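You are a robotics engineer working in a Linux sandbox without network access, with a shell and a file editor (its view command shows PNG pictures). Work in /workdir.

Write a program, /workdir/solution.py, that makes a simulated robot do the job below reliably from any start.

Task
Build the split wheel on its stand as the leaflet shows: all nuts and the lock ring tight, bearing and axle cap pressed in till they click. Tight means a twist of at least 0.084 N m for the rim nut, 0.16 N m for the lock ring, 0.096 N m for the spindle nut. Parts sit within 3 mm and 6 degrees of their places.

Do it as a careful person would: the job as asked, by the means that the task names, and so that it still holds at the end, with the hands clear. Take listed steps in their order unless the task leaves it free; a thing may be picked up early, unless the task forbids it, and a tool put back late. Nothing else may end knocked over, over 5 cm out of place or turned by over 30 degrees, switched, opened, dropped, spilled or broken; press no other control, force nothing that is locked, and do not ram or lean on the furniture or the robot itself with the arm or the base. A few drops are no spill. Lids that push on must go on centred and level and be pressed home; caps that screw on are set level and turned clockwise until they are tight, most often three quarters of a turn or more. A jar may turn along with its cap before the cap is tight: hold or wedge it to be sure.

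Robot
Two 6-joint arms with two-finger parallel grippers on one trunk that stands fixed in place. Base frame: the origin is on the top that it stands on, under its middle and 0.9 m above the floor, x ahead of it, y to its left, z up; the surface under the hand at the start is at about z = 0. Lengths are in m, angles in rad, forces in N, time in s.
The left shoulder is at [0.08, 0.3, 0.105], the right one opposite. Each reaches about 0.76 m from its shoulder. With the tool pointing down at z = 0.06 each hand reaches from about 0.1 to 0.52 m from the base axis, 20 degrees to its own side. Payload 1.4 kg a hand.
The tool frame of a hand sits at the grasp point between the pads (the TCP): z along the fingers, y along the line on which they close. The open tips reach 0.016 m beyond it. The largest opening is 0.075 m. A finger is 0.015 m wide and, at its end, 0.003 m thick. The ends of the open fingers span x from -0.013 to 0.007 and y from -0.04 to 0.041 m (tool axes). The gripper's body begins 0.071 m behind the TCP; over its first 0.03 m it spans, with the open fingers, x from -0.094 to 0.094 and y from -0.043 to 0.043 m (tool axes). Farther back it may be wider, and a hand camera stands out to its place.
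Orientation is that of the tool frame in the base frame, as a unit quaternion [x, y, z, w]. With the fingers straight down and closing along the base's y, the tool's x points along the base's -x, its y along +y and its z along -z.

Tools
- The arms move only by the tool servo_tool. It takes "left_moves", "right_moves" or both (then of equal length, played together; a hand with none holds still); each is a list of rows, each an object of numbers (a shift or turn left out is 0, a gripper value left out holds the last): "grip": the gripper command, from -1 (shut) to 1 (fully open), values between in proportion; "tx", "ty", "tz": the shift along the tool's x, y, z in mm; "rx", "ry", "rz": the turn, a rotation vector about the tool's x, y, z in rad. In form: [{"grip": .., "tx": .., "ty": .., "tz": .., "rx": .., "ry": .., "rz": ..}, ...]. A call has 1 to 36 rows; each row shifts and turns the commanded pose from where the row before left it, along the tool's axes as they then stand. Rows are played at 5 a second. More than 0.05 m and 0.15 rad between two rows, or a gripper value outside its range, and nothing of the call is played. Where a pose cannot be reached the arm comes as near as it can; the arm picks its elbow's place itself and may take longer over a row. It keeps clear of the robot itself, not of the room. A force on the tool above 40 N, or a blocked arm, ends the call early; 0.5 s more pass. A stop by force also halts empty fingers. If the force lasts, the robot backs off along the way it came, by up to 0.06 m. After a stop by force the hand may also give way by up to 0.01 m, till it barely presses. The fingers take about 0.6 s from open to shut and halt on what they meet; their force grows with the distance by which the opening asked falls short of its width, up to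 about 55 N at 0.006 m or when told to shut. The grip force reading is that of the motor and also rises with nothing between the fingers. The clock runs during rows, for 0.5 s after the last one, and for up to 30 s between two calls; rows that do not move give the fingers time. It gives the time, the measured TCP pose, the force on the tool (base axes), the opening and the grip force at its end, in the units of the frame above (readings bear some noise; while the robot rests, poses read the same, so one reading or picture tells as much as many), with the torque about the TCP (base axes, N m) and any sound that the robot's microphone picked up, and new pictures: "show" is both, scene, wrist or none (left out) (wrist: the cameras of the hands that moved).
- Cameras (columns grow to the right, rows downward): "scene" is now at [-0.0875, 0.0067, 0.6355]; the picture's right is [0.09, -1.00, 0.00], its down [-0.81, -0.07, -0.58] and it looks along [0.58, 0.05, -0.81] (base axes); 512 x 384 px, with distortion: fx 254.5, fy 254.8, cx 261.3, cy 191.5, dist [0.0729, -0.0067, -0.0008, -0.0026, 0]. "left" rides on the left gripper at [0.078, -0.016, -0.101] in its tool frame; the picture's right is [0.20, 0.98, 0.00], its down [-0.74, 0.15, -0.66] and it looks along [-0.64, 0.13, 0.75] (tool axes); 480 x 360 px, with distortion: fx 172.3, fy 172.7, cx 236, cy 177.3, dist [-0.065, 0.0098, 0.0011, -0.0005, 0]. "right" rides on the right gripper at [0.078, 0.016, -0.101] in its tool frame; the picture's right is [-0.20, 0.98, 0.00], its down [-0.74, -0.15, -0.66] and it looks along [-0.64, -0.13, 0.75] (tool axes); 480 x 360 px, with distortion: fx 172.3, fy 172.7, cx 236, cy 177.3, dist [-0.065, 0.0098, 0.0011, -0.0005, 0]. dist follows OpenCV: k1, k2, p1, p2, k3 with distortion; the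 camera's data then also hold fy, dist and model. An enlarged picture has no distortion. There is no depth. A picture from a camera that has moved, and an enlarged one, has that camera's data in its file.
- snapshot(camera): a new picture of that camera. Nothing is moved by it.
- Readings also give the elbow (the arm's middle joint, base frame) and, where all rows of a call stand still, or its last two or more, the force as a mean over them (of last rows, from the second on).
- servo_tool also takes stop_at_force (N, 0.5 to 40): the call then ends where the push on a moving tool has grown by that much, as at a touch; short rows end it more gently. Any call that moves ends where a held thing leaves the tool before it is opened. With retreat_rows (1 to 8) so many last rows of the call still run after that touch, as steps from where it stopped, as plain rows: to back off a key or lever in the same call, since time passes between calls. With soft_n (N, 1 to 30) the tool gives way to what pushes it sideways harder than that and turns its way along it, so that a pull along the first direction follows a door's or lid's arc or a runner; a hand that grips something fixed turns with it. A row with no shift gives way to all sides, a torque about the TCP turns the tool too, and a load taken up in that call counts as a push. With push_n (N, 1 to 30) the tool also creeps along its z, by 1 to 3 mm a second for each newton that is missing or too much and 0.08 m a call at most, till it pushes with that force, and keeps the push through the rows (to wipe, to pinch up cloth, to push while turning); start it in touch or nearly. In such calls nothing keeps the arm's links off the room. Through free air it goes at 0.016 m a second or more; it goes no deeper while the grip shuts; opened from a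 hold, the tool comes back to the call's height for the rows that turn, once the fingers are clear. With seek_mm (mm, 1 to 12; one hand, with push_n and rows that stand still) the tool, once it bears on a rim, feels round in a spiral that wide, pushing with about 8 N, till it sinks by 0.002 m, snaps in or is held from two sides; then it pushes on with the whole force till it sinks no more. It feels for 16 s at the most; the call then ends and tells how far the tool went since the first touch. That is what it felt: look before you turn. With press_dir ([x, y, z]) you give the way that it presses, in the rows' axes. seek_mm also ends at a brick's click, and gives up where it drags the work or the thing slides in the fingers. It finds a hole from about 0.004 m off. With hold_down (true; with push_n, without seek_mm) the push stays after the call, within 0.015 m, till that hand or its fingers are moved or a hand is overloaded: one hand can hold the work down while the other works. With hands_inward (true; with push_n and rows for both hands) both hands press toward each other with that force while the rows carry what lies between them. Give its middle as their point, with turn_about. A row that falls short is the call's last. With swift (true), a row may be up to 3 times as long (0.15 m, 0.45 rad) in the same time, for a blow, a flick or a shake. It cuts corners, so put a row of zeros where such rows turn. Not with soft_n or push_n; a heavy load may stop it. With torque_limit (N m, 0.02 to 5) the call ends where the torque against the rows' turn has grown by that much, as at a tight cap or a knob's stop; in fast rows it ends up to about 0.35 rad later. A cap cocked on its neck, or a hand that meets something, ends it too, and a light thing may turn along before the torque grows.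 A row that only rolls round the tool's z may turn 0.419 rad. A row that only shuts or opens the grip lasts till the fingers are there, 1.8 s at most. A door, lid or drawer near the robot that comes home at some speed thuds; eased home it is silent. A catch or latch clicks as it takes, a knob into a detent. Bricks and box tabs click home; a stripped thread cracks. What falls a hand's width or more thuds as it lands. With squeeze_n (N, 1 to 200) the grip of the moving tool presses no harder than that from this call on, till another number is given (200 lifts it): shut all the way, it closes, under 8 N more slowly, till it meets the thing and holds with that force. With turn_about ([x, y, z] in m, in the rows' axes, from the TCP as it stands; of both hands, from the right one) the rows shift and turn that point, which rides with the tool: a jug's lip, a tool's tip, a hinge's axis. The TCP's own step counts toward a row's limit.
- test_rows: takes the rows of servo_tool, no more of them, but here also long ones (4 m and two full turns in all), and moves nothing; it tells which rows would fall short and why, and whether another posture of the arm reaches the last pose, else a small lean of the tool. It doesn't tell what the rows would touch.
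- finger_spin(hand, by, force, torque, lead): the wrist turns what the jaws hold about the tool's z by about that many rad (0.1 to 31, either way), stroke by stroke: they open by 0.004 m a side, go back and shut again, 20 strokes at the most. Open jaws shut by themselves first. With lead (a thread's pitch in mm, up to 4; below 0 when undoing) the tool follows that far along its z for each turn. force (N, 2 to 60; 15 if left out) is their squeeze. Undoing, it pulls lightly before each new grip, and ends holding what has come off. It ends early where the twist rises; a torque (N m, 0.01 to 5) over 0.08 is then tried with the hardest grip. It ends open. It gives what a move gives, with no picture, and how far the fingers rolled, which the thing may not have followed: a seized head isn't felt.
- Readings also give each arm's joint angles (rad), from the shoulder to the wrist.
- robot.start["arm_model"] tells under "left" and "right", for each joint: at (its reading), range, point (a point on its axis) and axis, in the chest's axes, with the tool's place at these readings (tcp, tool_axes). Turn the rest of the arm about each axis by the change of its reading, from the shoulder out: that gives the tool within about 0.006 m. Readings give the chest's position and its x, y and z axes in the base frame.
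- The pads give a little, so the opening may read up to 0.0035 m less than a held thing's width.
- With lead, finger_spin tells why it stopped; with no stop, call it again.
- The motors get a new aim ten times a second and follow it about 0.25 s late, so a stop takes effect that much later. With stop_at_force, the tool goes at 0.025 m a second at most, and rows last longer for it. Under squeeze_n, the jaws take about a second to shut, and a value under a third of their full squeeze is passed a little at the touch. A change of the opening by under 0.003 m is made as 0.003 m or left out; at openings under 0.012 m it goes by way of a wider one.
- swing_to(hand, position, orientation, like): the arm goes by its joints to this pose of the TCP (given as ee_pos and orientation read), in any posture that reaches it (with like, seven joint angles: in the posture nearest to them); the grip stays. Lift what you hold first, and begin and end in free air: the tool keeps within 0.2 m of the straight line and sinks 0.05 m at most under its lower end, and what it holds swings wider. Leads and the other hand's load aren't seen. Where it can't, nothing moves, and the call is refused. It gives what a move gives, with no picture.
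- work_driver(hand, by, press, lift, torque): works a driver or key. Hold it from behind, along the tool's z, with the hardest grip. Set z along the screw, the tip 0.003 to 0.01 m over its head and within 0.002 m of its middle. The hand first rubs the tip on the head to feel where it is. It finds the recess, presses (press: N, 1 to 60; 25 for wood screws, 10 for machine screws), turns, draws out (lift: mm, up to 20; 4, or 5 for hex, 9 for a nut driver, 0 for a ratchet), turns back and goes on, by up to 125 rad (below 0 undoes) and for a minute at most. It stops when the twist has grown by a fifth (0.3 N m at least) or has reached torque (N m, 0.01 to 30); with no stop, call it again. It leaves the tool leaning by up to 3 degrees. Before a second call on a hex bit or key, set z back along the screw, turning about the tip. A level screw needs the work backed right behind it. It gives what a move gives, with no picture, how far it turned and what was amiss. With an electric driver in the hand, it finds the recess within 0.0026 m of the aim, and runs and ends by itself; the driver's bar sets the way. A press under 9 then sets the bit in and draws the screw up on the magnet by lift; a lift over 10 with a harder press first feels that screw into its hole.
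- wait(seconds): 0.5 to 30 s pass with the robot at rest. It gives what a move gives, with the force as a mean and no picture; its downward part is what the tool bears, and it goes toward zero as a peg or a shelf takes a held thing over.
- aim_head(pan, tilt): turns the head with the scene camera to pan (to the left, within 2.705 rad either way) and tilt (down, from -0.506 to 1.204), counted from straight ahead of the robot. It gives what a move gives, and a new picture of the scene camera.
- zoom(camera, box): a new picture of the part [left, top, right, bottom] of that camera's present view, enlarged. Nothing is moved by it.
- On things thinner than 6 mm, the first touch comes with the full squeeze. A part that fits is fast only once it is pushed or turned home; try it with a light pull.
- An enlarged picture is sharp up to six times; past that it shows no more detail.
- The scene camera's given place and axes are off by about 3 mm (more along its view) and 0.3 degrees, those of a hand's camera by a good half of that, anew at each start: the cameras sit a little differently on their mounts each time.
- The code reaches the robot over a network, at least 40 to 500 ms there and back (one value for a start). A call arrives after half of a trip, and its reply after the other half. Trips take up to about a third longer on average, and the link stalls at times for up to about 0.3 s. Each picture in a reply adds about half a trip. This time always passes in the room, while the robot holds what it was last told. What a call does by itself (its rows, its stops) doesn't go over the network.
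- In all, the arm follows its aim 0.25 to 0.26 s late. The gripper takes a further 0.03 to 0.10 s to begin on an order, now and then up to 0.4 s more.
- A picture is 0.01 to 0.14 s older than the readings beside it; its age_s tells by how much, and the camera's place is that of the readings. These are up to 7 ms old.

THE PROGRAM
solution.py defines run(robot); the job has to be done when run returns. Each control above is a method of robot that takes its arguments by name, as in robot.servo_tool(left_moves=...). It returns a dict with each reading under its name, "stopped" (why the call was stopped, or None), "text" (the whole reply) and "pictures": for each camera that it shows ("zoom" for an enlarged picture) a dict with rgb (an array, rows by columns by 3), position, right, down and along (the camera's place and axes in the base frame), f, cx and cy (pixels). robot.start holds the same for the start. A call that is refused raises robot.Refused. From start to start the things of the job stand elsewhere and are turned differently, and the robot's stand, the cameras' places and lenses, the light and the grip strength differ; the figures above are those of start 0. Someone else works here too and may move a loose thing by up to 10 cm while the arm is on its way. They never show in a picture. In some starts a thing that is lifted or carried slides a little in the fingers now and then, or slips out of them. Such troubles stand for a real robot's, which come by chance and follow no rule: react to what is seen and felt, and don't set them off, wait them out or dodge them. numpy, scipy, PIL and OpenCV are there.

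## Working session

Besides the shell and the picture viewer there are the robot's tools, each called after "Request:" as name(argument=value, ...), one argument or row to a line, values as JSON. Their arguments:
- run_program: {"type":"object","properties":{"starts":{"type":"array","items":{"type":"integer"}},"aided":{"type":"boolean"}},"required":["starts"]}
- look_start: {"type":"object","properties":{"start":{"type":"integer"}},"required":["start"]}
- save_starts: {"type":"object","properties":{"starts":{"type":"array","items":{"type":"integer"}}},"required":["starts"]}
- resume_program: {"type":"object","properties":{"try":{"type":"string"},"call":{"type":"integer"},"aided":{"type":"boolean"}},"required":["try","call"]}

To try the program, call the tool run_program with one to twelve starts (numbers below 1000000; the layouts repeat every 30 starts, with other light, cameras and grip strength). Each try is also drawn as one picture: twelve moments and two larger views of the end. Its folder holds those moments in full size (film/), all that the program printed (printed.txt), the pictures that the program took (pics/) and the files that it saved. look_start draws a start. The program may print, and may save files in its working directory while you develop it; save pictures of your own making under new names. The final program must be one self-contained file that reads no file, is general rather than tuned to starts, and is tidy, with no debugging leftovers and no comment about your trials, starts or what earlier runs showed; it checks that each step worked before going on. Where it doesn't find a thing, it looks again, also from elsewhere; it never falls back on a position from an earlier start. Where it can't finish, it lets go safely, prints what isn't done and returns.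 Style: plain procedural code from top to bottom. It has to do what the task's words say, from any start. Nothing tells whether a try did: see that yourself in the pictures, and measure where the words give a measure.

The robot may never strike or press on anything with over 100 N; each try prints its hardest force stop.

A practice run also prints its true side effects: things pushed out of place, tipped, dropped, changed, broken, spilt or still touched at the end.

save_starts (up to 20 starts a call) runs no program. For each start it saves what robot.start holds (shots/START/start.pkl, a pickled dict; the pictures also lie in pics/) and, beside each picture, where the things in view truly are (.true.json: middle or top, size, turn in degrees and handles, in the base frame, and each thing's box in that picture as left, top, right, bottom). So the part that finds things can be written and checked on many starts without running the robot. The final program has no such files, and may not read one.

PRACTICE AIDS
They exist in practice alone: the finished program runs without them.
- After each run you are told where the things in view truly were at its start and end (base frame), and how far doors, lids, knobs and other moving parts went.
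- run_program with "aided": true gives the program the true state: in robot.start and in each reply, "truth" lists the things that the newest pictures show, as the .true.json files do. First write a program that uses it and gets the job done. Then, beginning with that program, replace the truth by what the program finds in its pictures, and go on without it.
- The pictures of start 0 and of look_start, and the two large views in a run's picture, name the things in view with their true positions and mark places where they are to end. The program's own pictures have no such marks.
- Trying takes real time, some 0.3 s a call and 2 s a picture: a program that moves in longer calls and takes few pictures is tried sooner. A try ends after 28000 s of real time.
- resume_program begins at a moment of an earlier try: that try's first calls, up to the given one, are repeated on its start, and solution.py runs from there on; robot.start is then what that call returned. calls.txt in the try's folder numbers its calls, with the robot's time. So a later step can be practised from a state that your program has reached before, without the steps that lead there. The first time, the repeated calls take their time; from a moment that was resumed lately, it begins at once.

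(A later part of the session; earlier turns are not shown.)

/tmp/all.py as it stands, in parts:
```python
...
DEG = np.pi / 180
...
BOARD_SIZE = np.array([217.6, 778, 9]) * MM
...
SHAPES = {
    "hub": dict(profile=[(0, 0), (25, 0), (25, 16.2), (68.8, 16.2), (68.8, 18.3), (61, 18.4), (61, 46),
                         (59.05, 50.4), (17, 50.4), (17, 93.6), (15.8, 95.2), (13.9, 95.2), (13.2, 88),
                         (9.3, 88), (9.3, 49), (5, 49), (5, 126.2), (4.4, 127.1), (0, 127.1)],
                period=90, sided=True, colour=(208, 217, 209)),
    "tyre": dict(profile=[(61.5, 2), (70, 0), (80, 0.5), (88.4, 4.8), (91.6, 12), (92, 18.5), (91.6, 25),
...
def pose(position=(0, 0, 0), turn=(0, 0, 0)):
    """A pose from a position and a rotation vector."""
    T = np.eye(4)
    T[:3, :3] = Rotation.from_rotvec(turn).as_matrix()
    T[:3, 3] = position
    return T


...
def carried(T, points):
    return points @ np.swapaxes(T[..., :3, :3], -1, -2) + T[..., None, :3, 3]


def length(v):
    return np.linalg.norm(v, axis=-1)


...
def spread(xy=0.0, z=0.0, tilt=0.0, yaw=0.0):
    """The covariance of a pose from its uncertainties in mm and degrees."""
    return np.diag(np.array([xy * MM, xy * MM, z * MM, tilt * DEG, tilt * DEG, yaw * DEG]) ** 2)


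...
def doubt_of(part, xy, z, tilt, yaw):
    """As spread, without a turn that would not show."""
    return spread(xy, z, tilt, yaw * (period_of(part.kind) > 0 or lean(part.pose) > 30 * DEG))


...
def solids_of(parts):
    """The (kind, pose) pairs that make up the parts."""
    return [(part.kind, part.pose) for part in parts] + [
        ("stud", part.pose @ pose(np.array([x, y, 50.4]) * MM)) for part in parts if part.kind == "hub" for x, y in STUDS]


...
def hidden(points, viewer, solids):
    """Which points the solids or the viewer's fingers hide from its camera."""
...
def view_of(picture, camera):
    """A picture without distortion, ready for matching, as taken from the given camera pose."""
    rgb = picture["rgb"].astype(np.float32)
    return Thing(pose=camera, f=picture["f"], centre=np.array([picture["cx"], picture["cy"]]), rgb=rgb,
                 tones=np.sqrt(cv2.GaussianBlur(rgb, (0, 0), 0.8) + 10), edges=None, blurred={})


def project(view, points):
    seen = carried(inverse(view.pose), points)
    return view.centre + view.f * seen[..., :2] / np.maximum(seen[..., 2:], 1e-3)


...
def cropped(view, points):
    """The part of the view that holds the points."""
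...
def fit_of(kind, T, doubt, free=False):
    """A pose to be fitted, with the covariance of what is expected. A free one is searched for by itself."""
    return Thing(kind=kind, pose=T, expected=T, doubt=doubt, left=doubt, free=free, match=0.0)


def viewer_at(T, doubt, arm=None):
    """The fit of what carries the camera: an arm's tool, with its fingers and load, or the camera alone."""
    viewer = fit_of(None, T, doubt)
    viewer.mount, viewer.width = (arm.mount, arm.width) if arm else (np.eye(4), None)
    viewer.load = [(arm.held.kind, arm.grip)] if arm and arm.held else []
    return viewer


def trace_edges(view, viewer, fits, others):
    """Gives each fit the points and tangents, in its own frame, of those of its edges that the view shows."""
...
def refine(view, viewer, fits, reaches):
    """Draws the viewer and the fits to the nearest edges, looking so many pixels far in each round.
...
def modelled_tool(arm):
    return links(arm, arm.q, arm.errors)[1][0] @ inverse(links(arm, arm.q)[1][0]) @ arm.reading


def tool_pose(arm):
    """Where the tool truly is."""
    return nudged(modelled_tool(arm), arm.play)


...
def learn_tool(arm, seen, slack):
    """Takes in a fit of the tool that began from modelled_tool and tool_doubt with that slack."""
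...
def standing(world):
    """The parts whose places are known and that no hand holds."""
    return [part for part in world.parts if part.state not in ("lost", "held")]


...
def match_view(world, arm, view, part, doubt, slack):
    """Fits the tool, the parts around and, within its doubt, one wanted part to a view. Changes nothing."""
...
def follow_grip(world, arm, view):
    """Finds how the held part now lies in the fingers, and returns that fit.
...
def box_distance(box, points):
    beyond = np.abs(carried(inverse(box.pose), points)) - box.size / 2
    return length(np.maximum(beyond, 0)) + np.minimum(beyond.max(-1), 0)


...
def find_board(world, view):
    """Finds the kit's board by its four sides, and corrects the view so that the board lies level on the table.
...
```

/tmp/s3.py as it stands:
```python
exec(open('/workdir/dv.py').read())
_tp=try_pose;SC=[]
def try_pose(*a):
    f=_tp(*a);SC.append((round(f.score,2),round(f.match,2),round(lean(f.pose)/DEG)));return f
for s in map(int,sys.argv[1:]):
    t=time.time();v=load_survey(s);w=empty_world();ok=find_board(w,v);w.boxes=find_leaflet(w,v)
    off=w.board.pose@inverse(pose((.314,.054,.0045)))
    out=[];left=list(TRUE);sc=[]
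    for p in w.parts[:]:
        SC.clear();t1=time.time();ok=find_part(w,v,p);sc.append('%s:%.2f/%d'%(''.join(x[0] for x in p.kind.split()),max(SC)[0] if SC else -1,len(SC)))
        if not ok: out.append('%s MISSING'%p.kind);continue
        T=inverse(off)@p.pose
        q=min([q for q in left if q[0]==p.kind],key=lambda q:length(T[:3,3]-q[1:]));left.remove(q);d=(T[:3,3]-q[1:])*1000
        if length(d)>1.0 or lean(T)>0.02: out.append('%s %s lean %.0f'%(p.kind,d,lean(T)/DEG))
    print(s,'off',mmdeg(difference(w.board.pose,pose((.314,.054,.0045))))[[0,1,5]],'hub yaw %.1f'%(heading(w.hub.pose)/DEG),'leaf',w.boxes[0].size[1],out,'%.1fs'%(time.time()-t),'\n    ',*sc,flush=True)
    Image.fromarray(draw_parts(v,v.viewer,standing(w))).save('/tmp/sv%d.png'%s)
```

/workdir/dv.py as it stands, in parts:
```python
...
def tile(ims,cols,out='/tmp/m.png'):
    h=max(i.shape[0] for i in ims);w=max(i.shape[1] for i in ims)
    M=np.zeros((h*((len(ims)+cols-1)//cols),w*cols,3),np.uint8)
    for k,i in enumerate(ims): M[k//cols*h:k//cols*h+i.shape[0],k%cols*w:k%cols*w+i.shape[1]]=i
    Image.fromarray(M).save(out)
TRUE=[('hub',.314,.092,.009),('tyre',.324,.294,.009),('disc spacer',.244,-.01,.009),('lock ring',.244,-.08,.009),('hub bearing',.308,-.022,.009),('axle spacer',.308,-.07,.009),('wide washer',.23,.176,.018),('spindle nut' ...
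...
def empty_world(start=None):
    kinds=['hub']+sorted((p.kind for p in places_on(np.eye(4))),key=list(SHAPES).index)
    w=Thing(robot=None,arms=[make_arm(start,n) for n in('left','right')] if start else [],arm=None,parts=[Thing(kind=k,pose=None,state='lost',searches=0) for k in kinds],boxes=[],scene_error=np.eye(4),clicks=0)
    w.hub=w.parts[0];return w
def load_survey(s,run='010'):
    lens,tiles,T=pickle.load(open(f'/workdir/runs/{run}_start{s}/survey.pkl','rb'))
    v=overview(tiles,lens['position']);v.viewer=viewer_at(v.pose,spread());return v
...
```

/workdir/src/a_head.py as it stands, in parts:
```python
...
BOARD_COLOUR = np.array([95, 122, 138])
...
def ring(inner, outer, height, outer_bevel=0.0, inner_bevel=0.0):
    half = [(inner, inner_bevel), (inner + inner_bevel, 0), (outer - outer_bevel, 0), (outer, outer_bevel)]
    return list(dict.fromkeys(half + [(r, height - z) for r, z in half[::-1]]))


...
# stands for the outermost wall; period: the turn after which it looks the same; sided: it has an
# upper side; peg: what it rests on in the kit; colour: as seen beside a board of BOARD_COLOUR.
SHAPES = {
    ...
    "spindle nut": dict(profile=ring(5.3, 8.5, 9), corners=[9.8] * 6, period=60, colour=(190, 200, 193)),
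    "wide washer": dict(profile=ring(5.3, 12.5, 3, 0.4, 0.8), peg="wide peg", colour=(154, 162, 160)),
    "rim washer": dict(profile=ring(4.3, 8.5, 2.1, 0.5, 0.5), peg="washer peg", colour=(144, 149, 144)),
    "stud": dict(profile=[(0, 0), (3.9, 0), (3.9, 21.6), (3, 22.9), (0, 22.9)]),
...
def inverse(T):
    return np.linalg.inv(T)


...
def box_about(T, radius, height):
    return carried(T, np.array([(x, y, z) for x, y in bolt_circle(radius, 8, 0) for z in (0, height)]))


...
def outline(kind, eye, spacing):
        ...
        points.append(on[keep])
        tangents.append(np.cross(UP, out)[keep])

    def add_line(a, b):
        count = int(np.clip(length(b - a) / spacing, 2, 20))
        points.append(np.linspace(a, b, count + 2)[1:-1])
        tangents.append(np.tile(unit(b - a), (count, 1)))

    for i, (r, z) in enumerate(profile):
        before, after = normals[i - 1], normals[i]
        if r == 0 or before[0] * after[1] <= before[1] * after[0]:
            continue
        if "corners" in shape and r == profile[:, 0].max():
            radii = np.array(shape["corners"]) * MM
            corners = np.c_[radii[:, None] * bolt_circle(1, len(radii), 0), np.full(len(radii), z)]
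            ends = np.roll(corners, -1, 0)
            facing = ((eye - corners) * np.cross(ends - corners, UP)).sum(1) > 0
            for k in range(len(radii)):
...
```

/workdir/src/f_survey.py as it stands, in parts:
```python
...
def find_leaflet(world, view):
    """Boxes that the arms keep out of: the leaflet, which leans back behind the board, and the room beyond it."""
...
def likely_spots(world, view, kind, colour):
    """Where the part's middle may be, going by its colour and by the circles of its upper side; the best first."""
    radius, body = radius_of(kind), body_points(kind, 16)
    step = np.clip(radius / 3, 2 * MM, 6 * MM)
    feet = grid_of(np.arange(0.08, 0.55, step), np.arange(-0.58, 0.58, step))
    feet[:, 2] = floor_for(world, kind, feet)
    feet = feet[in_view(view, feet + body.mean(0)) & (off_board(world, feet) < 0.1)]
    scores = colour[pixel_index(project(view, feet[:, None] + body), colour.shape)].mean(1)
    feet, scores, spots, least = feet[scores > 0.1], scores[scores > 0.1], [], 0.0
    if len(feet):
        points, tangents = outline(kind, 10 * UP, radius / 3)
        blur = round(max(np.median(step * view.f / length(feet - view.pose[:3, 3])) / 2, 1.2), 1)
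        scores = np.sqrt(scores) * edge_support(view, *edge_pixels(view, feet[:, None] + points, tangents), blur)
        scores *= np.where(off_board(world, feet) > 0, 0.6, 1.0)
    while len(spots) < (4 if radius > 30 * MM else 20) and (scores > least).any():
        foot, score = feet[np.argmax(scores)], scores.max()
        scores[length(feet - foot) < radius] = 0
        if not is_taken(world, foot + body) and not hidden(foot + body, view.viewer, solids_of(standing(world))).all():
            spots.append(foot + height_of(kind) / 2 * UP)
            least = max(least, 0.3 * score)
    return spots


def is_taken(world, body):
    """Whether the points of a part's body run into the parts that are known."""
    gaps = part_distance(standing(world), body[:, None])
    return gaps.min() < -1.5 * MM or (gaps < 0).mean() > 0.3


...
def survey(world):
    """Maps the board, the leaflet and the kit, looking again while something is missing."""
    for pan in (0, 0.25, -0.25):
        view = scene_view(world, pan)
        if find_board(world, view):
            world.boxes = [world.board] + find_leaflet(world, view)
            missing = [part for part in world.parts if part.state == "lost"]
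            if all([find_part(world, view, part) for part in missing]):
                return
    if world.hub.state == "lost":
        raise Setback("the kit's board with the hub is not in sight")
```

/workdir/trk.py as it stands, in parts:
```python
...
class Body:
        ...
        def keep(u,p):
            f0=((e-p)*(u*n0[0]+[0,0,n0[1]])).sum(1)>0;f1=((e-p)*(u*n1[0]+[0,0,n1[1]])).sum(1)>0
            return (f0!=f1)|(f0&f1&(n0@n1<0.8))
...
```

```bash
cd /workdir && cat >> dv.py <<'E'
def old_view(s,n,run='010'):
    """an old logged hand view as (world, arm, view, wanted part) of the present code"""
    b,name,pic,wanted,gd=pickle.load(open(f'/workdir/runs/{run}_start{s}/v{n:04d}.pkl','rb'));o=pickle.loads(b)
    w=empty_world(pickle.load(open(f'/workdir/shots/{s}/start.pkl','rb')));oa=[a for a in o.arms if a.name==name][0];a=[a for a in w.arms if a.name==name][0]
    a.__dict__.update({k:v for k,v in oa.__dict__.items() if k in a.__dict__});a.anchor=a.grip
    w.parts=o.parts;w.hub=o.parts[0];w.board=Thing(pose=pose((.314,.054,.0045)),size=BOARD_SIZE);w.boxes=[w.board];w.arm=a
    for p in w.parts: p.state={'fitted':'placed'}.get(p.state,p.state)
    w.hub.state='fixed'
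    for k,*p in TRUE:
        if 'peg' in SHAPES[k]: w.parts.append(Thing(kind=SHAPES[k]['peg'],pose=pose((p[0],p[1],.009)),state='fixed',doubt=spread(0.5,0.1)))
    return w,a,view_of(pic,modelled_tool(a)@a.mount),(w.parts[wanted[0][0]] if wanted else None)
def crop_at(view,T,r,size=300,im=None):
    c=project(view,T[None,:3,3])[0];h=r*view.f/length(T[:3,3]-view.pose[:3,3]);k=size/(2*h)
    M=np.array([[k,0,size/2-k*c[0]],[0,k,size/2-k*c[1]]])
    return cv2.warpAffine((view.rgb if im is None else im).clip(0,255).astype(np.uint8),M,(size,size),flags=cv2.INTER_CUBIC),M
def crop_fit(view,fit,r,size=300):
    im,M=crop_at(view,fit.pose,r,size)
    for u in project(view,carried(fit.pose,fit.points))@M[:,:2].T+M[:,2]: cv2.circle(im,tuple(np.rint(u).astype(int).tolist()),1,(255,0,255),-1)
    cv2.putText(im,'%.2f n%d'%(fit.match,fit.count),(3,14),0,0.5,(255,255,0),1)
    return im
E
ls shots; ls runs/010_start2/v*.pkl | tail -40 | xargs -n1 basename | tr '\n' ' '; grep -n "wide washer" runs/010_start[23]/log.txt | cut -c1-150
cat > /tmp/w1.py <<'E'
exec(open('/workdir/dv.py').read())
ims=[]
for s,n in [(6,75),(6,79),(6,128),(6,156),(6,162)]:
    w,a,v,p=old_view(s,n);f=match_view(w,a,v,p,doubt_of(p,1,.5,0,0),0.0002)
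    ims+=[crop_at(v,f.fits[-1].pose,.02,330)[0],crop_fit(v,f.fits[-1],.02,330)]
for s,n in [(6,n) for n in (83,90,92,121,149)]:
    try: w,a,v,p=old_view(s,n)
    except Exception as e: print(n,e);continue
    f=match_view(w,a,v,None,None,0.0002);learn_tool(a,f.tool,0.0002);g=follow_grip(w,a,v)
    ims+=[crop_at(v,g.pose,.02,330)[0],crop_fit(v,g,.02,330)]
tile(ims,6)
E
python3 /tmp/w1.py
```

```text
0
1
10
11
12
13
14
15
16
17
18
19
2
3
4
5
6
7
8
9
v0103.pkl v0105.pkl v0108.pkl v0110.pkl v0111.pkl v0113.pkl v0115.pkl v0117.pkl v0118.pkl v0120.pkl v0122.pkl v0124.pkl v0127.pkl v0129.pkl v0132.pkl v0134.pkl v0136.pkl v0138.pkl v0140.pkl v0143.pkl v0145.pkl v0147.pkl v0149.pkl v0151.pkl v0153.pkl v0155.pkl v0158.pkl v0160.pkl v0162.pkl v0164.pkl v0167.pkl v0169.pkl v0171.pkl v0173.pkl v0175.pkl v0177.pkl v0179.pkl v0181.pkl v0183.pkl v0186.pkl runs/010_start2/log.txt:265: 158  267.3 CHECKPOINT wide washer
runs/010_start2/log.txt:266: 158  267.3 PLAN wide washer left 1.3032898895827665 10.0 0.5s
runs/010_start2/log.txt:269: 160  272.1 look m=0.63 n=238 dtool [-0.04 0.01 0.52 0.00 -0.01 -0.00] wheel -0.1 | wide washer m=0.63 n=238 d [0.97 -0.96
runs/010_start2/log.txt:272: 162  274.6 look m=0.68 n=253 dtool [-0.28 -0.54 -0.24 -0.01 0.04 -0.03] wheel -0.1 | wide washer m=0.68 n=249 d [-0.08 0.
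runs/010_start2/log.txt:275: 164  276.7 look m=0.70 n=253 dtool [0.05 0.05 -0.05 0.00 0.02 -0.00] wheel -0.1 | wide washer m=0.70 n=244 d [-0.11 0.01 
runs/010_start2/log.txt:297: 175  297.6 LINED wide washer True calls 7 [0.16 -0.04 0.47 -0.33 -0.05 -0.00]
runs/010_start2/log.txt:309: 181  312.5 SINK wide washer True to 19.5 [1.3 -0.75 12.2 -0.79 -0.94 -0.01]
runs/010_start2/log.txt:310: 181  312.5 CHECKPOINT wide washer threaded
runs/010_start2/log.txt:315: 183  315.1 SINK wide washer True to 1.5 [0.72 -0.47 0.33 -0.82 -0.91 -0.01]
runs/010_start2/log.txt:321: 186  321.5 look m=0.61 n=689 dtool [-3.1 -0.90 -0.68 0.00 -0.25 -0.04] wheel -0.1 | wide washer m=0.75 n=212 d [0.89 0.21
runs/010_start2/log.txt:322: 186  321.5 RESULT wide washer True [0.89 0.21 1.4 1.2 2.4 0.00] [([316, 93, 118], 2, -89.0)]
runs/010_start3/log.txt:199: 121  185.0 CHECKPOINT wide washer
runs/010_start3/log.txt:200: 121  185.0 PLAN wide washer left 1.3014620873914136 10.0 0.5s
runs/010_start3/log.txt:203: 123  189.9 look m=0.63 n=235 dtool [-0.11 -0.80 0.40 -0.06 0.05 -0.01] wheel -0.0 | wide washer m=0.63 n=232 d [0.58 -0.4
runs/010_start3/log.txt:206: 125  192.1 look m=0.71 n=250 dtool [0.24 -0.00 -0.41 0.00 0.03 0.01] wheel -0.0 | wide washer m=0.71 n=241 d [-0.03 0.07 
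runs/010_start3/log.txt:209: 127  193.8 look m=0.72 n=252 dtool [-0.45 -0.14 0.02 0.01 0.01 -0.03] wheel -0.0 | wide washer m=0.71 n=239 d [-0.07 0.12
runs/010_start3/log.txt:212: 129  196.6 look m=0.71 n=250 dtool [-0.44 -0.27 0.27 -0.02 0.02 -0.02] wheel -0.0 | wide washer m=0.70 n=230 d [0.00 -0.0
runs/010_start3/log.txt:215: 131  199.3 look m=0.72 n=249 dtool [-0.05 -0.02 -0.01 -0.00 0.00 0.00] wheel -0.0 | wide washer m=0.72 n=235 d [0.03 -0.1
runs/010_start3/log.txt:237: 142  219.4 LINED wide washer True calls 7 [-0.42 0.74 0.17 -0.07 0.21 0.00]
runs/010_start3/log.txt:241: 144  222.1 SINK wide washer True to 19.5 [0.79 -0.30 15.7 -1.2 -0.64 -0.01]
runs/010_start3/log.txt:242: 144  222.1 CHECKPOINT wide washer threaded
runs/010_start3/log.txt:246: 146  224.8 SINK wide washer True to 1.5 [0.63 -0.37 0.60 -0.41 -0.03 -0.00]
runs/010_start3/log.txt:252: 149  229.9 look m=0.60 n=678 dtool [-2.7 -0.40 -0.48 -0.13 -0.34 0.22] wheel -0.0 | wide washer m=0.76 n=202 d [1.0 0.28 
runs/010_start3/log.txt:253: 149  229.9 RESULT wide washer True [1.0 0.28 1.7 1.5 2.3 0.15] [([317, 92, 118], 2, -105.0)]
83 [Errno 2] No such file or directory: '/workdir/runs/010_start6/v0083.pkl'
```

View /tmp/m.png

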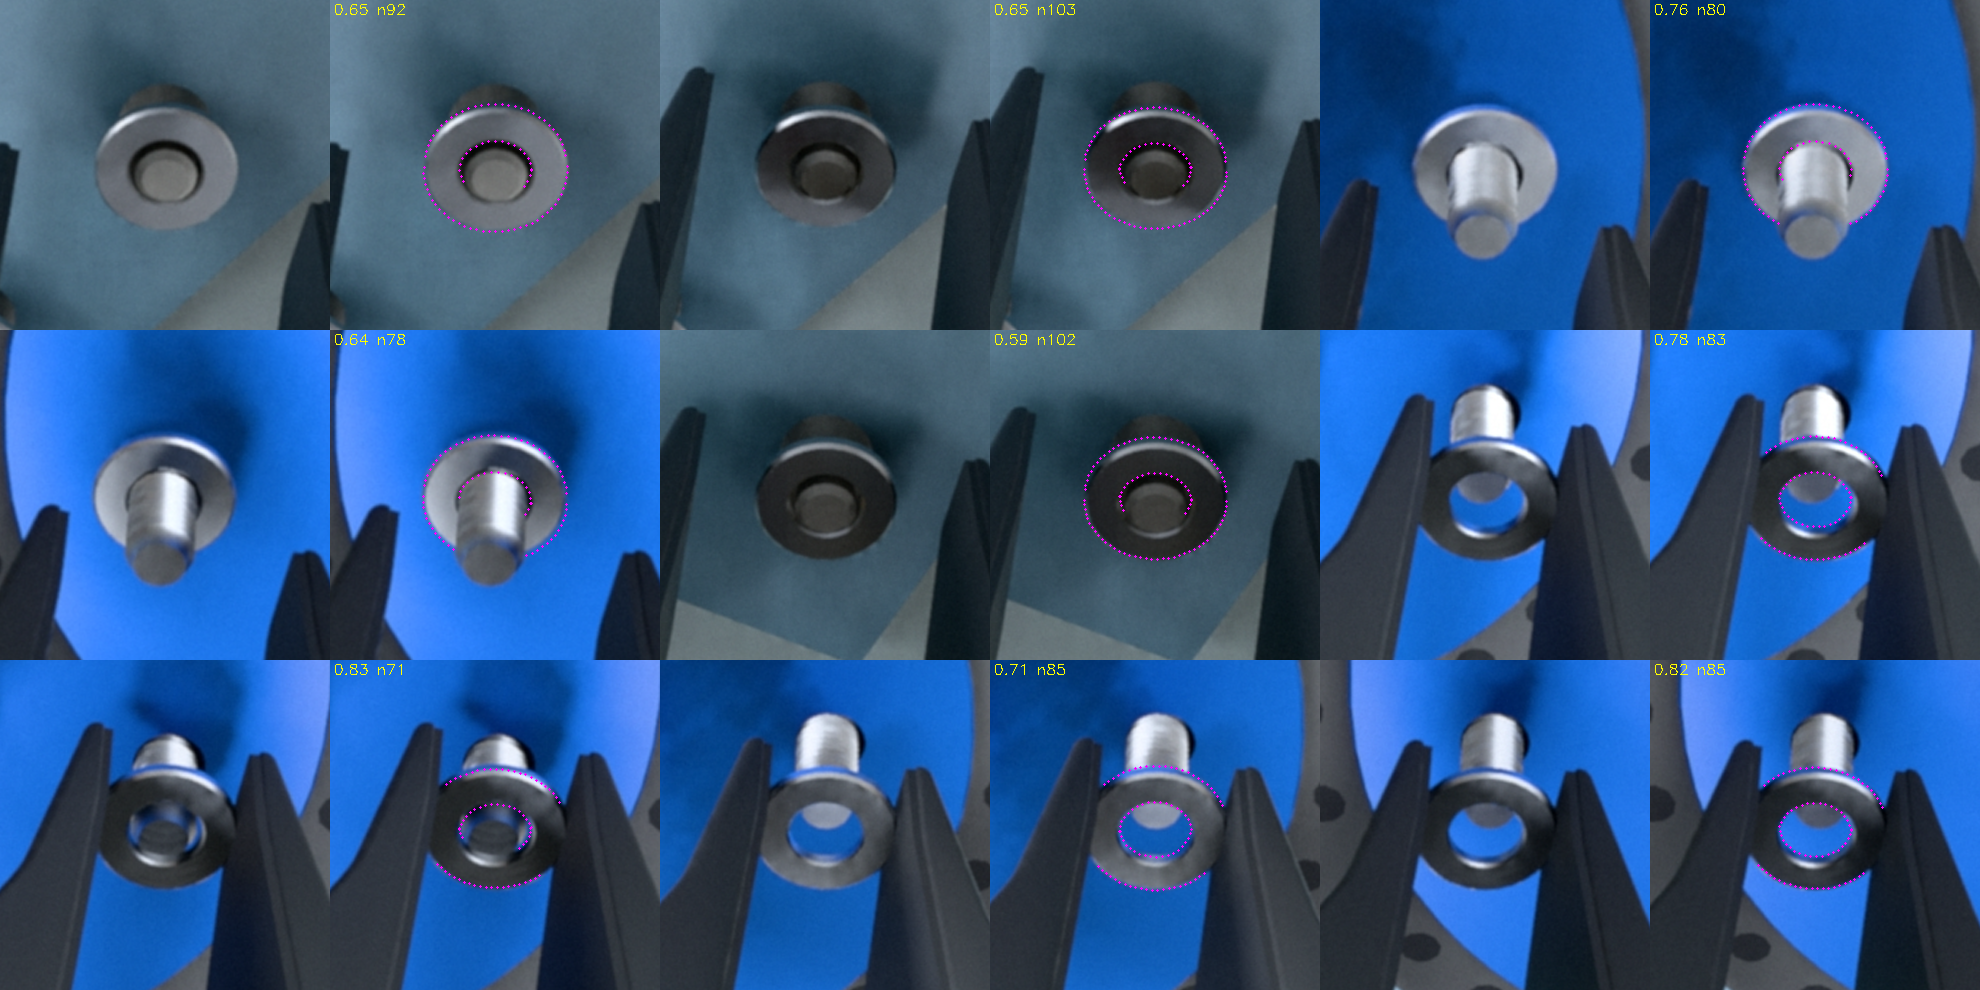

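```bash
cd /workdir && python3 - <<'E'
s=open('src/a_head.py').read()
s=s.replace('''    for i, (r, z) in enumerate(profile):
        before, after''','''    for i, (r, z) in enumerate([] if "shiny" in shape else profile):
        before, after''')
s=s.replace('''"wide washer": dict(profile=ring(5.3, 12.5, 3, 0.4, 0.8), peg="wide peg", colour=(154, 162, 160)),''','''"wide washer": dict(profile=ring(5.3, 12.5, 3, 0.4, 0.8), marks=[(12.5, 2.6, 0, 0), (5.3, 2.3, 0, 0)],
                        shiny=True, peg="wide peg", colour=(154, 162, 160)),''')
s=s.replace('''"rim washer": dict(profile=ring(4.3, 8.5, 2.1, 0.5, 0.5), peg="washer peg", colour=(144, 149, 144)),''','''"rim washer": dict(profile=ring(4.3, 8.5, 2.1, 0.5, 0.5), marks=[(8.5, 1.6, 0, 0), (4.3, 1.6, 0, 0)],
                       shiny=True, peg="washer peg", colour=(144, 149, 144)),''')
s=s.replace('''upper side; peg: what it rests on in the kit; colour: as seen beside a board of BOARD_COLOUR.''','''upper side; shiny: its walls mirror what it lies on, so only its marks show; peg: what it rests on
# in the kit; colour: as seen beside a board of BOARD_COLOUR.''')
open('src/a_head.py','w').write(s)
E
cat > /tmp/w2.py <<'E'
exec(open('/workdir/dv.py').read())
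kind=sys.argv[1]
data=[]
for s in (2,3,6):
  for f in sorted(glob.glob(f'/workdir/runs/010_start{s}/v*.pkl')):
    n=int(f[-8:-4]);b,name,pic,wanted,gd=pickle.load(open(f,'rb'));o=pickle.loads(b)
    a=[a for a in o.arms if a.name==name][0]
    if not((wanted and o.parts[wanted[0][0]].kind==kind) or (a.held and a.held.kind==kind)) or n in(97,179): continue
    w,a,v,p=old_view(s,n)
    if a.held:
        f=match_view(w,a,v,None,None,0.0002);learn_tool(a,f.tool,0.0002);g=follow_grip(w,a,v);vw=viewer_at(tool_pose(a),spread(),a);vw.load=[]
    else:
        f=match_view(w,a,v,p,doubt_of(p,1,.5,0,0),0.0002);g=f.fits[-1];vw=viewer_at(f.tool.pose,spread(),a)
    data.append((v,vw,g.pose,[q for q in standing(w) if q is not p],bool(a.held),(s,n)))
for s in range(12):
    v=load_survey(s);w=empty_world();find_board(w,v);off=w.board.pose@inverse(pose((.314,.054,.0045)))
    for k,*p in TRUE:
        if k==kind: T=off@pose(p);data.append((cropped(v,box_about(T,.03,.01)),v.viewer,T,[],2,(s,0)))
pickle.dump(data,open('/tmp/w_%s.pkl'%kind.split()[0],'wb'))
def ev(marks):
    SHAPES[kind]['marks']=[(r,z,0,0) for r,z in marks];m=[[],[],[]]
    for v,vw,T,others,c,_ in data:
        f=fit_of(kind,T,spread(.5,.02));trace_edges(v,vw,[f],others);refine(v,vw,[f],(2.5,2,2));m[c].append(f.match)
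    return np.array([[np.mean(x),np.min(x)] for x in m]).ravel()
R,h,r={'rim washer':(8.5,2,4.3),'wide washer':(12.5,3,5.3)}[kind]
print('lying mean/min, held, scene',len(data))
for dR in(0,-.15,-.3,-.45,-.6):
  print('outer',R+dR,*[ev([(R+dR,h-dz)]) for dz in(.4,0)])
for dr in(-.8,-.6,-.4,-.2,0,.2,.4,.6,.8):
  print('inner %.1f'%(r+dr),*[ev([(r+dr,h-dz)]) for dz in(.4,0)])
E
export OMP_NUM_THREADS=1 OPENBLAS_NUM_THREADS=1; python3 /tmp/w2.py "rim washer" > /tmp/o1 2>&1 & python3 /tmp/w2.py "wide washer"; wait; cat /tmp/o1
```

```text
lying mean/min, held, scene 37
outer 12.5 [0.89 0.74 0.93 0.88 0.78 0.69] [0.87 0.74 0.88 0.81 0.74 0.62]
outer 12.35 [0.71 0.56 0.84 0.64 0.94 0.82] [0.81 0.52 0.9  0.56 0.91 0.71]
outer 12.2 [0.8  0.34 0.64 0.5  1.   1.  ] [0.77 0.46 0.58 0.38 1.   0.96]
outer 12.05 [0.74 0.54 0.82 0.73 0.99 0.93] [0.84 0.52 0.66 0.4  0.98 0.93]
outer 11.9 [0.68 0.17 0.65 0.21 0.94 0.57] [0.57 0.47 0.62 0.48 0.91 0.74]
inner 4.5 [0.69 0.5  0.34 0.   0.97 0.75] [0.67 0.44 0.39 0.   0.97 0.75]
inner 4.7 [0.83 0.55 0.48 0.   0.85 0.75] [0.81 0.55 0.5  0.   0.87 0.56]
inner 4.9 [0.72 0.62 0.63 0.   0.83 0.69] [0.78 0.7  0.55 0.   0.82 0.69]
inner 5.1 [0.6  0.45 0.67 0.51 0.86 0.75] [0.68 0.56 0.57 0.34 0.85 0.69]
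inner 5.3 [0.85 0.5  0.72 0.36 0.76 0.5 ] [0.88 0.69 0.69 0.39 0.73 0.56]
inner 5.5 [0.61 0.36 0.68 0.37 0.94 0.75] [0.56 0.28 0.64 0.56 0.94 0.75]
inner 5.7 [0.64 0.5  0.67 0.56 1.   1.  ] [0.7  0.59 0.65 0.52 1.   1.  ]
inner 5.9 [0.82 0.36 0.8  0.58 0.99 0.88] [0.82 0.5  0.76 0.56 0.98 0.81]
inner 6.1 [0.79 0.64 0.81 0.69 0.9  0.56] [0.57 0.49 0.63 0.4  0.85 0.62]
lying mean/min, held, scene 93
outer 8.5 [0.89 0.78 0.88 0.69 0.83 0.62] [0.88 0.77 0.85 0.69 0.77 0.5 ]
outer 8.35 [0.71 0.56 0.67 0.49 0.85 0.56] [0.77 0.61 0.73 0.5  0.8  0.69]
outer 8.2 [0.56 0.31 0.62 0.38 0.81 0.69] [0.64 0.46 0.61 0.47 0.78 0.69]
outer 8.05 [0.88 0.54 0.77 0.44 0.72 0.54] [0.91 0.57 0.79 0.5  0.76 0.69]
outer 7.9 [0.86 0.58 0.63 0.2  0.54 0.22] [0.71 0.38 0.64 0.49 0.79 0.62]
inner 3.5 [0.35 0.   0.36 0.   0.65 0.38] [0.4  0.   0.35 0.   0.88 0.56]
inner 3.7 [0.7  0.18 0.41 0.   0.74 0.38] [0.96 0.84 0.46 0.15 0.74 0.38]
inner 3.9 [0.73 0.57 0.52 0.17 0.8  0.56] [0.68 0.35 0.46 0.17 0.73 0.38]
inner 4.1 [0.76 0.56 0.58 0.38 0.84 0.62] [0.76 0.59 0.49 0.27 0.78 0.31]
inner 4.3 [0.82 0.71 0.69 0.47 0.82 0.69] [0.82 0.71 0.71 0.46 0.83 0.69]
inner 4.5 [0.62 0.35 0.77 0.56 0.85 0.75] [0.71 0.57 0.7  0.28 0.86 0.75]
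inner 4.7 [0.44 0.22 0.65 0.44 0.86 0.69] [0.67 0.32 0.66 0.41 0.88 0.81]
inner 4.9 [0.63 0.26 0.69 0.4  0.79 0.57] [0.36 0.23 0.55 0.27 0.88 0.75]
inner 5.1 [0. 0. 0. 0. 0. 0.] [0.32 0.24 0.44 0.2  0.66 0.44]
```

```bash
cd /workdir && python3 - <<'E'
s=open('src/f_survey.py').read()
s=s.replace('''        if not is_taken(world, foot + body) and not hidden(foot + body, view.viewer, solids_of(standing(world))).all():
''','''        behind_leaflet = box_distance(world.leaflet, np.linspace(foot, view.pose[:3, 3], 200)).min() < 0
        covered = behind_leaflet or hidden(foot + body, view.viewer, solids_of(standing(world))).all()
        if not covered and not is_taken(world, foot + body):
''')
s=s.replace('''            world.boxes = [world.board] + find_leaflet(world, view)
''','''            world.leaflet, beyond = find_leaflet(world, view)
            world.boxes = [world.board, world.leaflet, beyond]
''')
open('src/f_survey.py','w').write(s)
s=open('dv.py').read()
s=s.replace("w.boxes=[w.board];w.arm=a","w.leaflet=LEAF;w.boxes=[w.board,LEAF];w.arm=a")
s=s.replace("def old_view","LEAF=Thing(pose=pose((0.428+0.15*np.tan(12*DEG),0.029,0.15),(0,12*DEG,0)),size=np.array([0.01,0.44,0.307]))\ndef old_view")
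open('dv.py','w').write(s)
E
sed -i 's/w.boxes=find_leaflet(w,v)/w.boxes=find_leaflet(w,v);w.leaflet=w.boxes[0]/' /tmp/s3.py
cat > /tmp/w3.py <<'E'
exec(open('/workdir/dv.py').read())
res={};keep=[]
for s in map(int,sys.argv[1:]):
  for f in sorted(glob.glob(f'/workdir/runs/010_start{s}/v*.pkl')):
    n=int(f[-8:-4]);w,a,v,p=old_view(s,n);t=time.time()
    d=doubt_of(p,1,.5,0,2) if p else None
    if p and p.state in('lost','held'): p.state='loose'
    f=match_view(w,a,v,p,d,0.0002);t1=time.time()-t
    for g in f.fits:
        if g.count>40: res.setdefault(g.kind+('*' if g.free else ''),[]).append((g.match,s,n,g.count))
        if g.kind.endswith('nut') and g.count>60: keep.append((g.kind,g.match,crop_at(v,g.pose,.018,240)[0],crop_fit(v,g,.018,240)))
    res.setdefault('ALL',[]).append((f.match,s,n,f.count))
    if a.held:
        learn_tool(a,f.tool,0.0002);g=follow_grip(w,a,v);res.setdefault('held '+g.kind,[]).append((g.match,s,n,g.count))
    res.setdefault('time',[]).append((time.time()-t,s,n,0))
pickle.dump((res,keep),open('/tmp/w3_%s.pkl'%sys.argv[1],'wb'))
E
export OMP_NUM_THREADS=1 OPENBLAS_NUM_THREADS=1; python3 /tmp/w3.py 0 1 2 3 7 > /tmp/o1 2>&1 & python3 /tmp/w3.py 4 5 6; wait; cat /tmp/o1
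python3 - <<'E'
exec(open('/workdir/dv.py').read())
res={};keep=[]
for k in(0,4):
    r,kp=pickle.load(open('/tmp/w3_%d.pkl'%k,'rb'));keep+=kp
    for a,b in r.items(): res.setdefault(a,[]).extend(b)
for k,v in sorted(res.items()):
    v=sorted(v);print('%-18s n%3d mean %.2f'%(k,len(v),np.mean([x[0] for x in v])),' '.join('%.2f(%d/%d n%d)'%x for x in v[:3]), 'max %.2f'%v[-1][0])
ims=[]
for kind in('rim nut','spindle nut'):
    v=[x for x in keep if x[0]==kind];print(kind,len(v))
    for x in v[::max(len(v)//8,1)][:8]: ims+=x[2:]
tile(ims,8)
E
```

```text
ALL                n392 mean 0.78 0.13(4/106 n463) 0.18(7/101 n368) 0.19(0/28 n111) max 0.97
axle cap           n  1 mean 0.23 0.23(7/30 n65) max 0.23
axle cap*          n 29 mean 0.89 0.43(7/96 n84) 0.80(7/21 n85) 0.81(7/88 n80) max 1.00
axle spacer        n 18 mean 0.80 0.19(3/106 n98) 0.51(2/186 n67) 0.77(3/138 n64) max 0.96
axle spacer*       n 12 mean 0.92 0.79(2/158 n114) 0.88(3/95 n135) 0.89(3/97 n133) max 0.98
brake rotor        n 41 mean 0.70 0.20(4/81 n145) 0.37(5/108 n148) 0.46(4/160 n114) max 0.89
brake rotor*       n  8 mean 0.76 0.69(5/126 n325) 0.73(4/97 n319) 0.73(4/78 n390) max 0.83
disc spacer        n 29 mean 0.80 0.06(4/58 n246) 0.30(5/81 n145) 0.61(6/147 n51) max 0.99
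disc spacer*       n  9 mean 0.77 0.13(7/101 n323) 0.64(5/99 n168) 0.82(4/53 n318) max 0.91
held axle cap      n  8 mean 0.93 0.80(7/30 n44) 0.84(7/40 n44) 0.93(7/32 n44) max 1.00
held axle spacer   n 14 mean 0.84 0.73(3/114 n30) 0.75(2/145 n85) 0.77(3/118 n31) max 0.90
held brake rotor   n 17 mean 0.62 0.54(5/112 n436) 0.54(5/119 n398) 0.54(5/117 n402) max 0.73
held disc spacer   n 16 mean 0.86 0.62(5/96 n158) 0.78(4/65 n253) 0.80(5/94 n200) max 0.97
held hub bearing   n 15 mean 0.79 0.75(2/70 n210) 0.76(3/32 n268) 0.77(3/44 n205) max 0.82
held lock ring     n  8 mean 0.78 0.35(5/135 n434) 0.81(4/109 n498) 0.82(4/116 n452) max 0.88
held outer rim     n 33 mean 0.78 0.12(0/28 n391) 0.69(6/68 n343) 0.70(6/53 n444) max 0.90
held rim washer    n 26 mean 0.77 0.61(6/170 n83) 0.69(6/168 n88) 0.71(6/84 n85) max 0.86
held spacer tube   n  7 mean 0.84 0.80(2/40 n20) 0.80(2/38 n92) 0.82(2/34 n92) max 0.92
held tyre          n 16 mean 0.87 0.82(6/39 n234) 0.83(5/28 n277) 0.84(6/37 n262) max 0.97
held wide washer   n 16 mean 0.85 0.79(3/140 n125) 0.80(2/183 n82) 0.82(2/173 n130) max 0.91
hub                n265 mean 0.81 0.23(7/96 n176) 0.30(2/186 n105) 0.31(6/128 n52) max 0.97
hub bearing        n 34 mean 0.67 0.08(2/56 n185) 0.17(3/32 n183) 0.42(2/186 n119) max 0.86
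hub bearing*       n 63 mean 0.78 0.43(3/92 n121) 0.46(3/90 n128) 0.66(2/127 n141) max 0.86
lock ring          n 38 mean 0.60 0.13(4/106 n442) 0.40(2/140 n100) 0.41(2/134 n44) max 0.81
lock ring*         n 16 mean 0.86 0.80(5/128 n556) 0.80(4/133 n482) 0.82(5/132 n568) max 0.90
outer rim          n 93 mean 0.61 0.06(0/28 n89) 0.11(6/70 n155) 0.11(4/30 n62) max 0.99
outer rim*         n 20 mean 0.79 0.65(6/48 n415) 0.65(6/46 n412) 0.67(6/50 n412) max 0.90
rim nut            n222 mean 0.94 0.17(7/98 n65) 0.21(3/90 n78) 0.22(7/96 n65) max 1.00
rim washer         n 10 mean 0.60 0.32(6/82 n66) 0.32(6/165 n75) 0.33(6/141 n79) max 0.85
rim washer*        n 21 mean 0.79 0.38(6/97 n78) 0.44(6/179 n71) 0.67(6/112 n106) max 0.92
spacer tube        n  1 mean 0.20 0.20(2/28 n45) max 0.20
spacer tube*       n  3 mean 0.91 0.88(2/21 n116) 0.91(2/23 n120) 0.93(2/25 n125) max 0.93
spindle nut        n 17 mean 0.76 0.52(6/37 n56) 0.52(6/39 n56) 0.54(6/35 n56) max 0.95
time               n392 mean 0.42 0.13(6/75 n0) 0.14(2/138 n0) 0.15(7/23 n0) max 1.42
tyre               n 34 mean 0.73 0.18(6/28 n78) 0.29(5/30 n51) 0.33(5/65 n69) max 1.00
tyre*              n  8 mean 0.92 0.76(6/44 n262) 0.90(5/25 n286) 0.90(5/44 n253) max 0.98
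washer peg         n 24 mean 0.74 0.30(6/160 n46) 0.58(6/160 n53) 0.60(6/132 n53) max 0.90
wide peg           n 10 mean 0.80 0.33(2/162 n80) 0.46(2/164 n78) 0.82(3/123 n72) max 0.95
wide washer        n 14 mean 0.64 0.24(2/167 n128) 0.32(3/134 n124) 0.62(0/17 n48) max 0.81
wide washer*       n 10 mean 0.84 0.69(3/149 n134) 0.71(2/186 n135) 0.83(3/123 n158) max 0.94
rim nut 189
spindle nut 8
```

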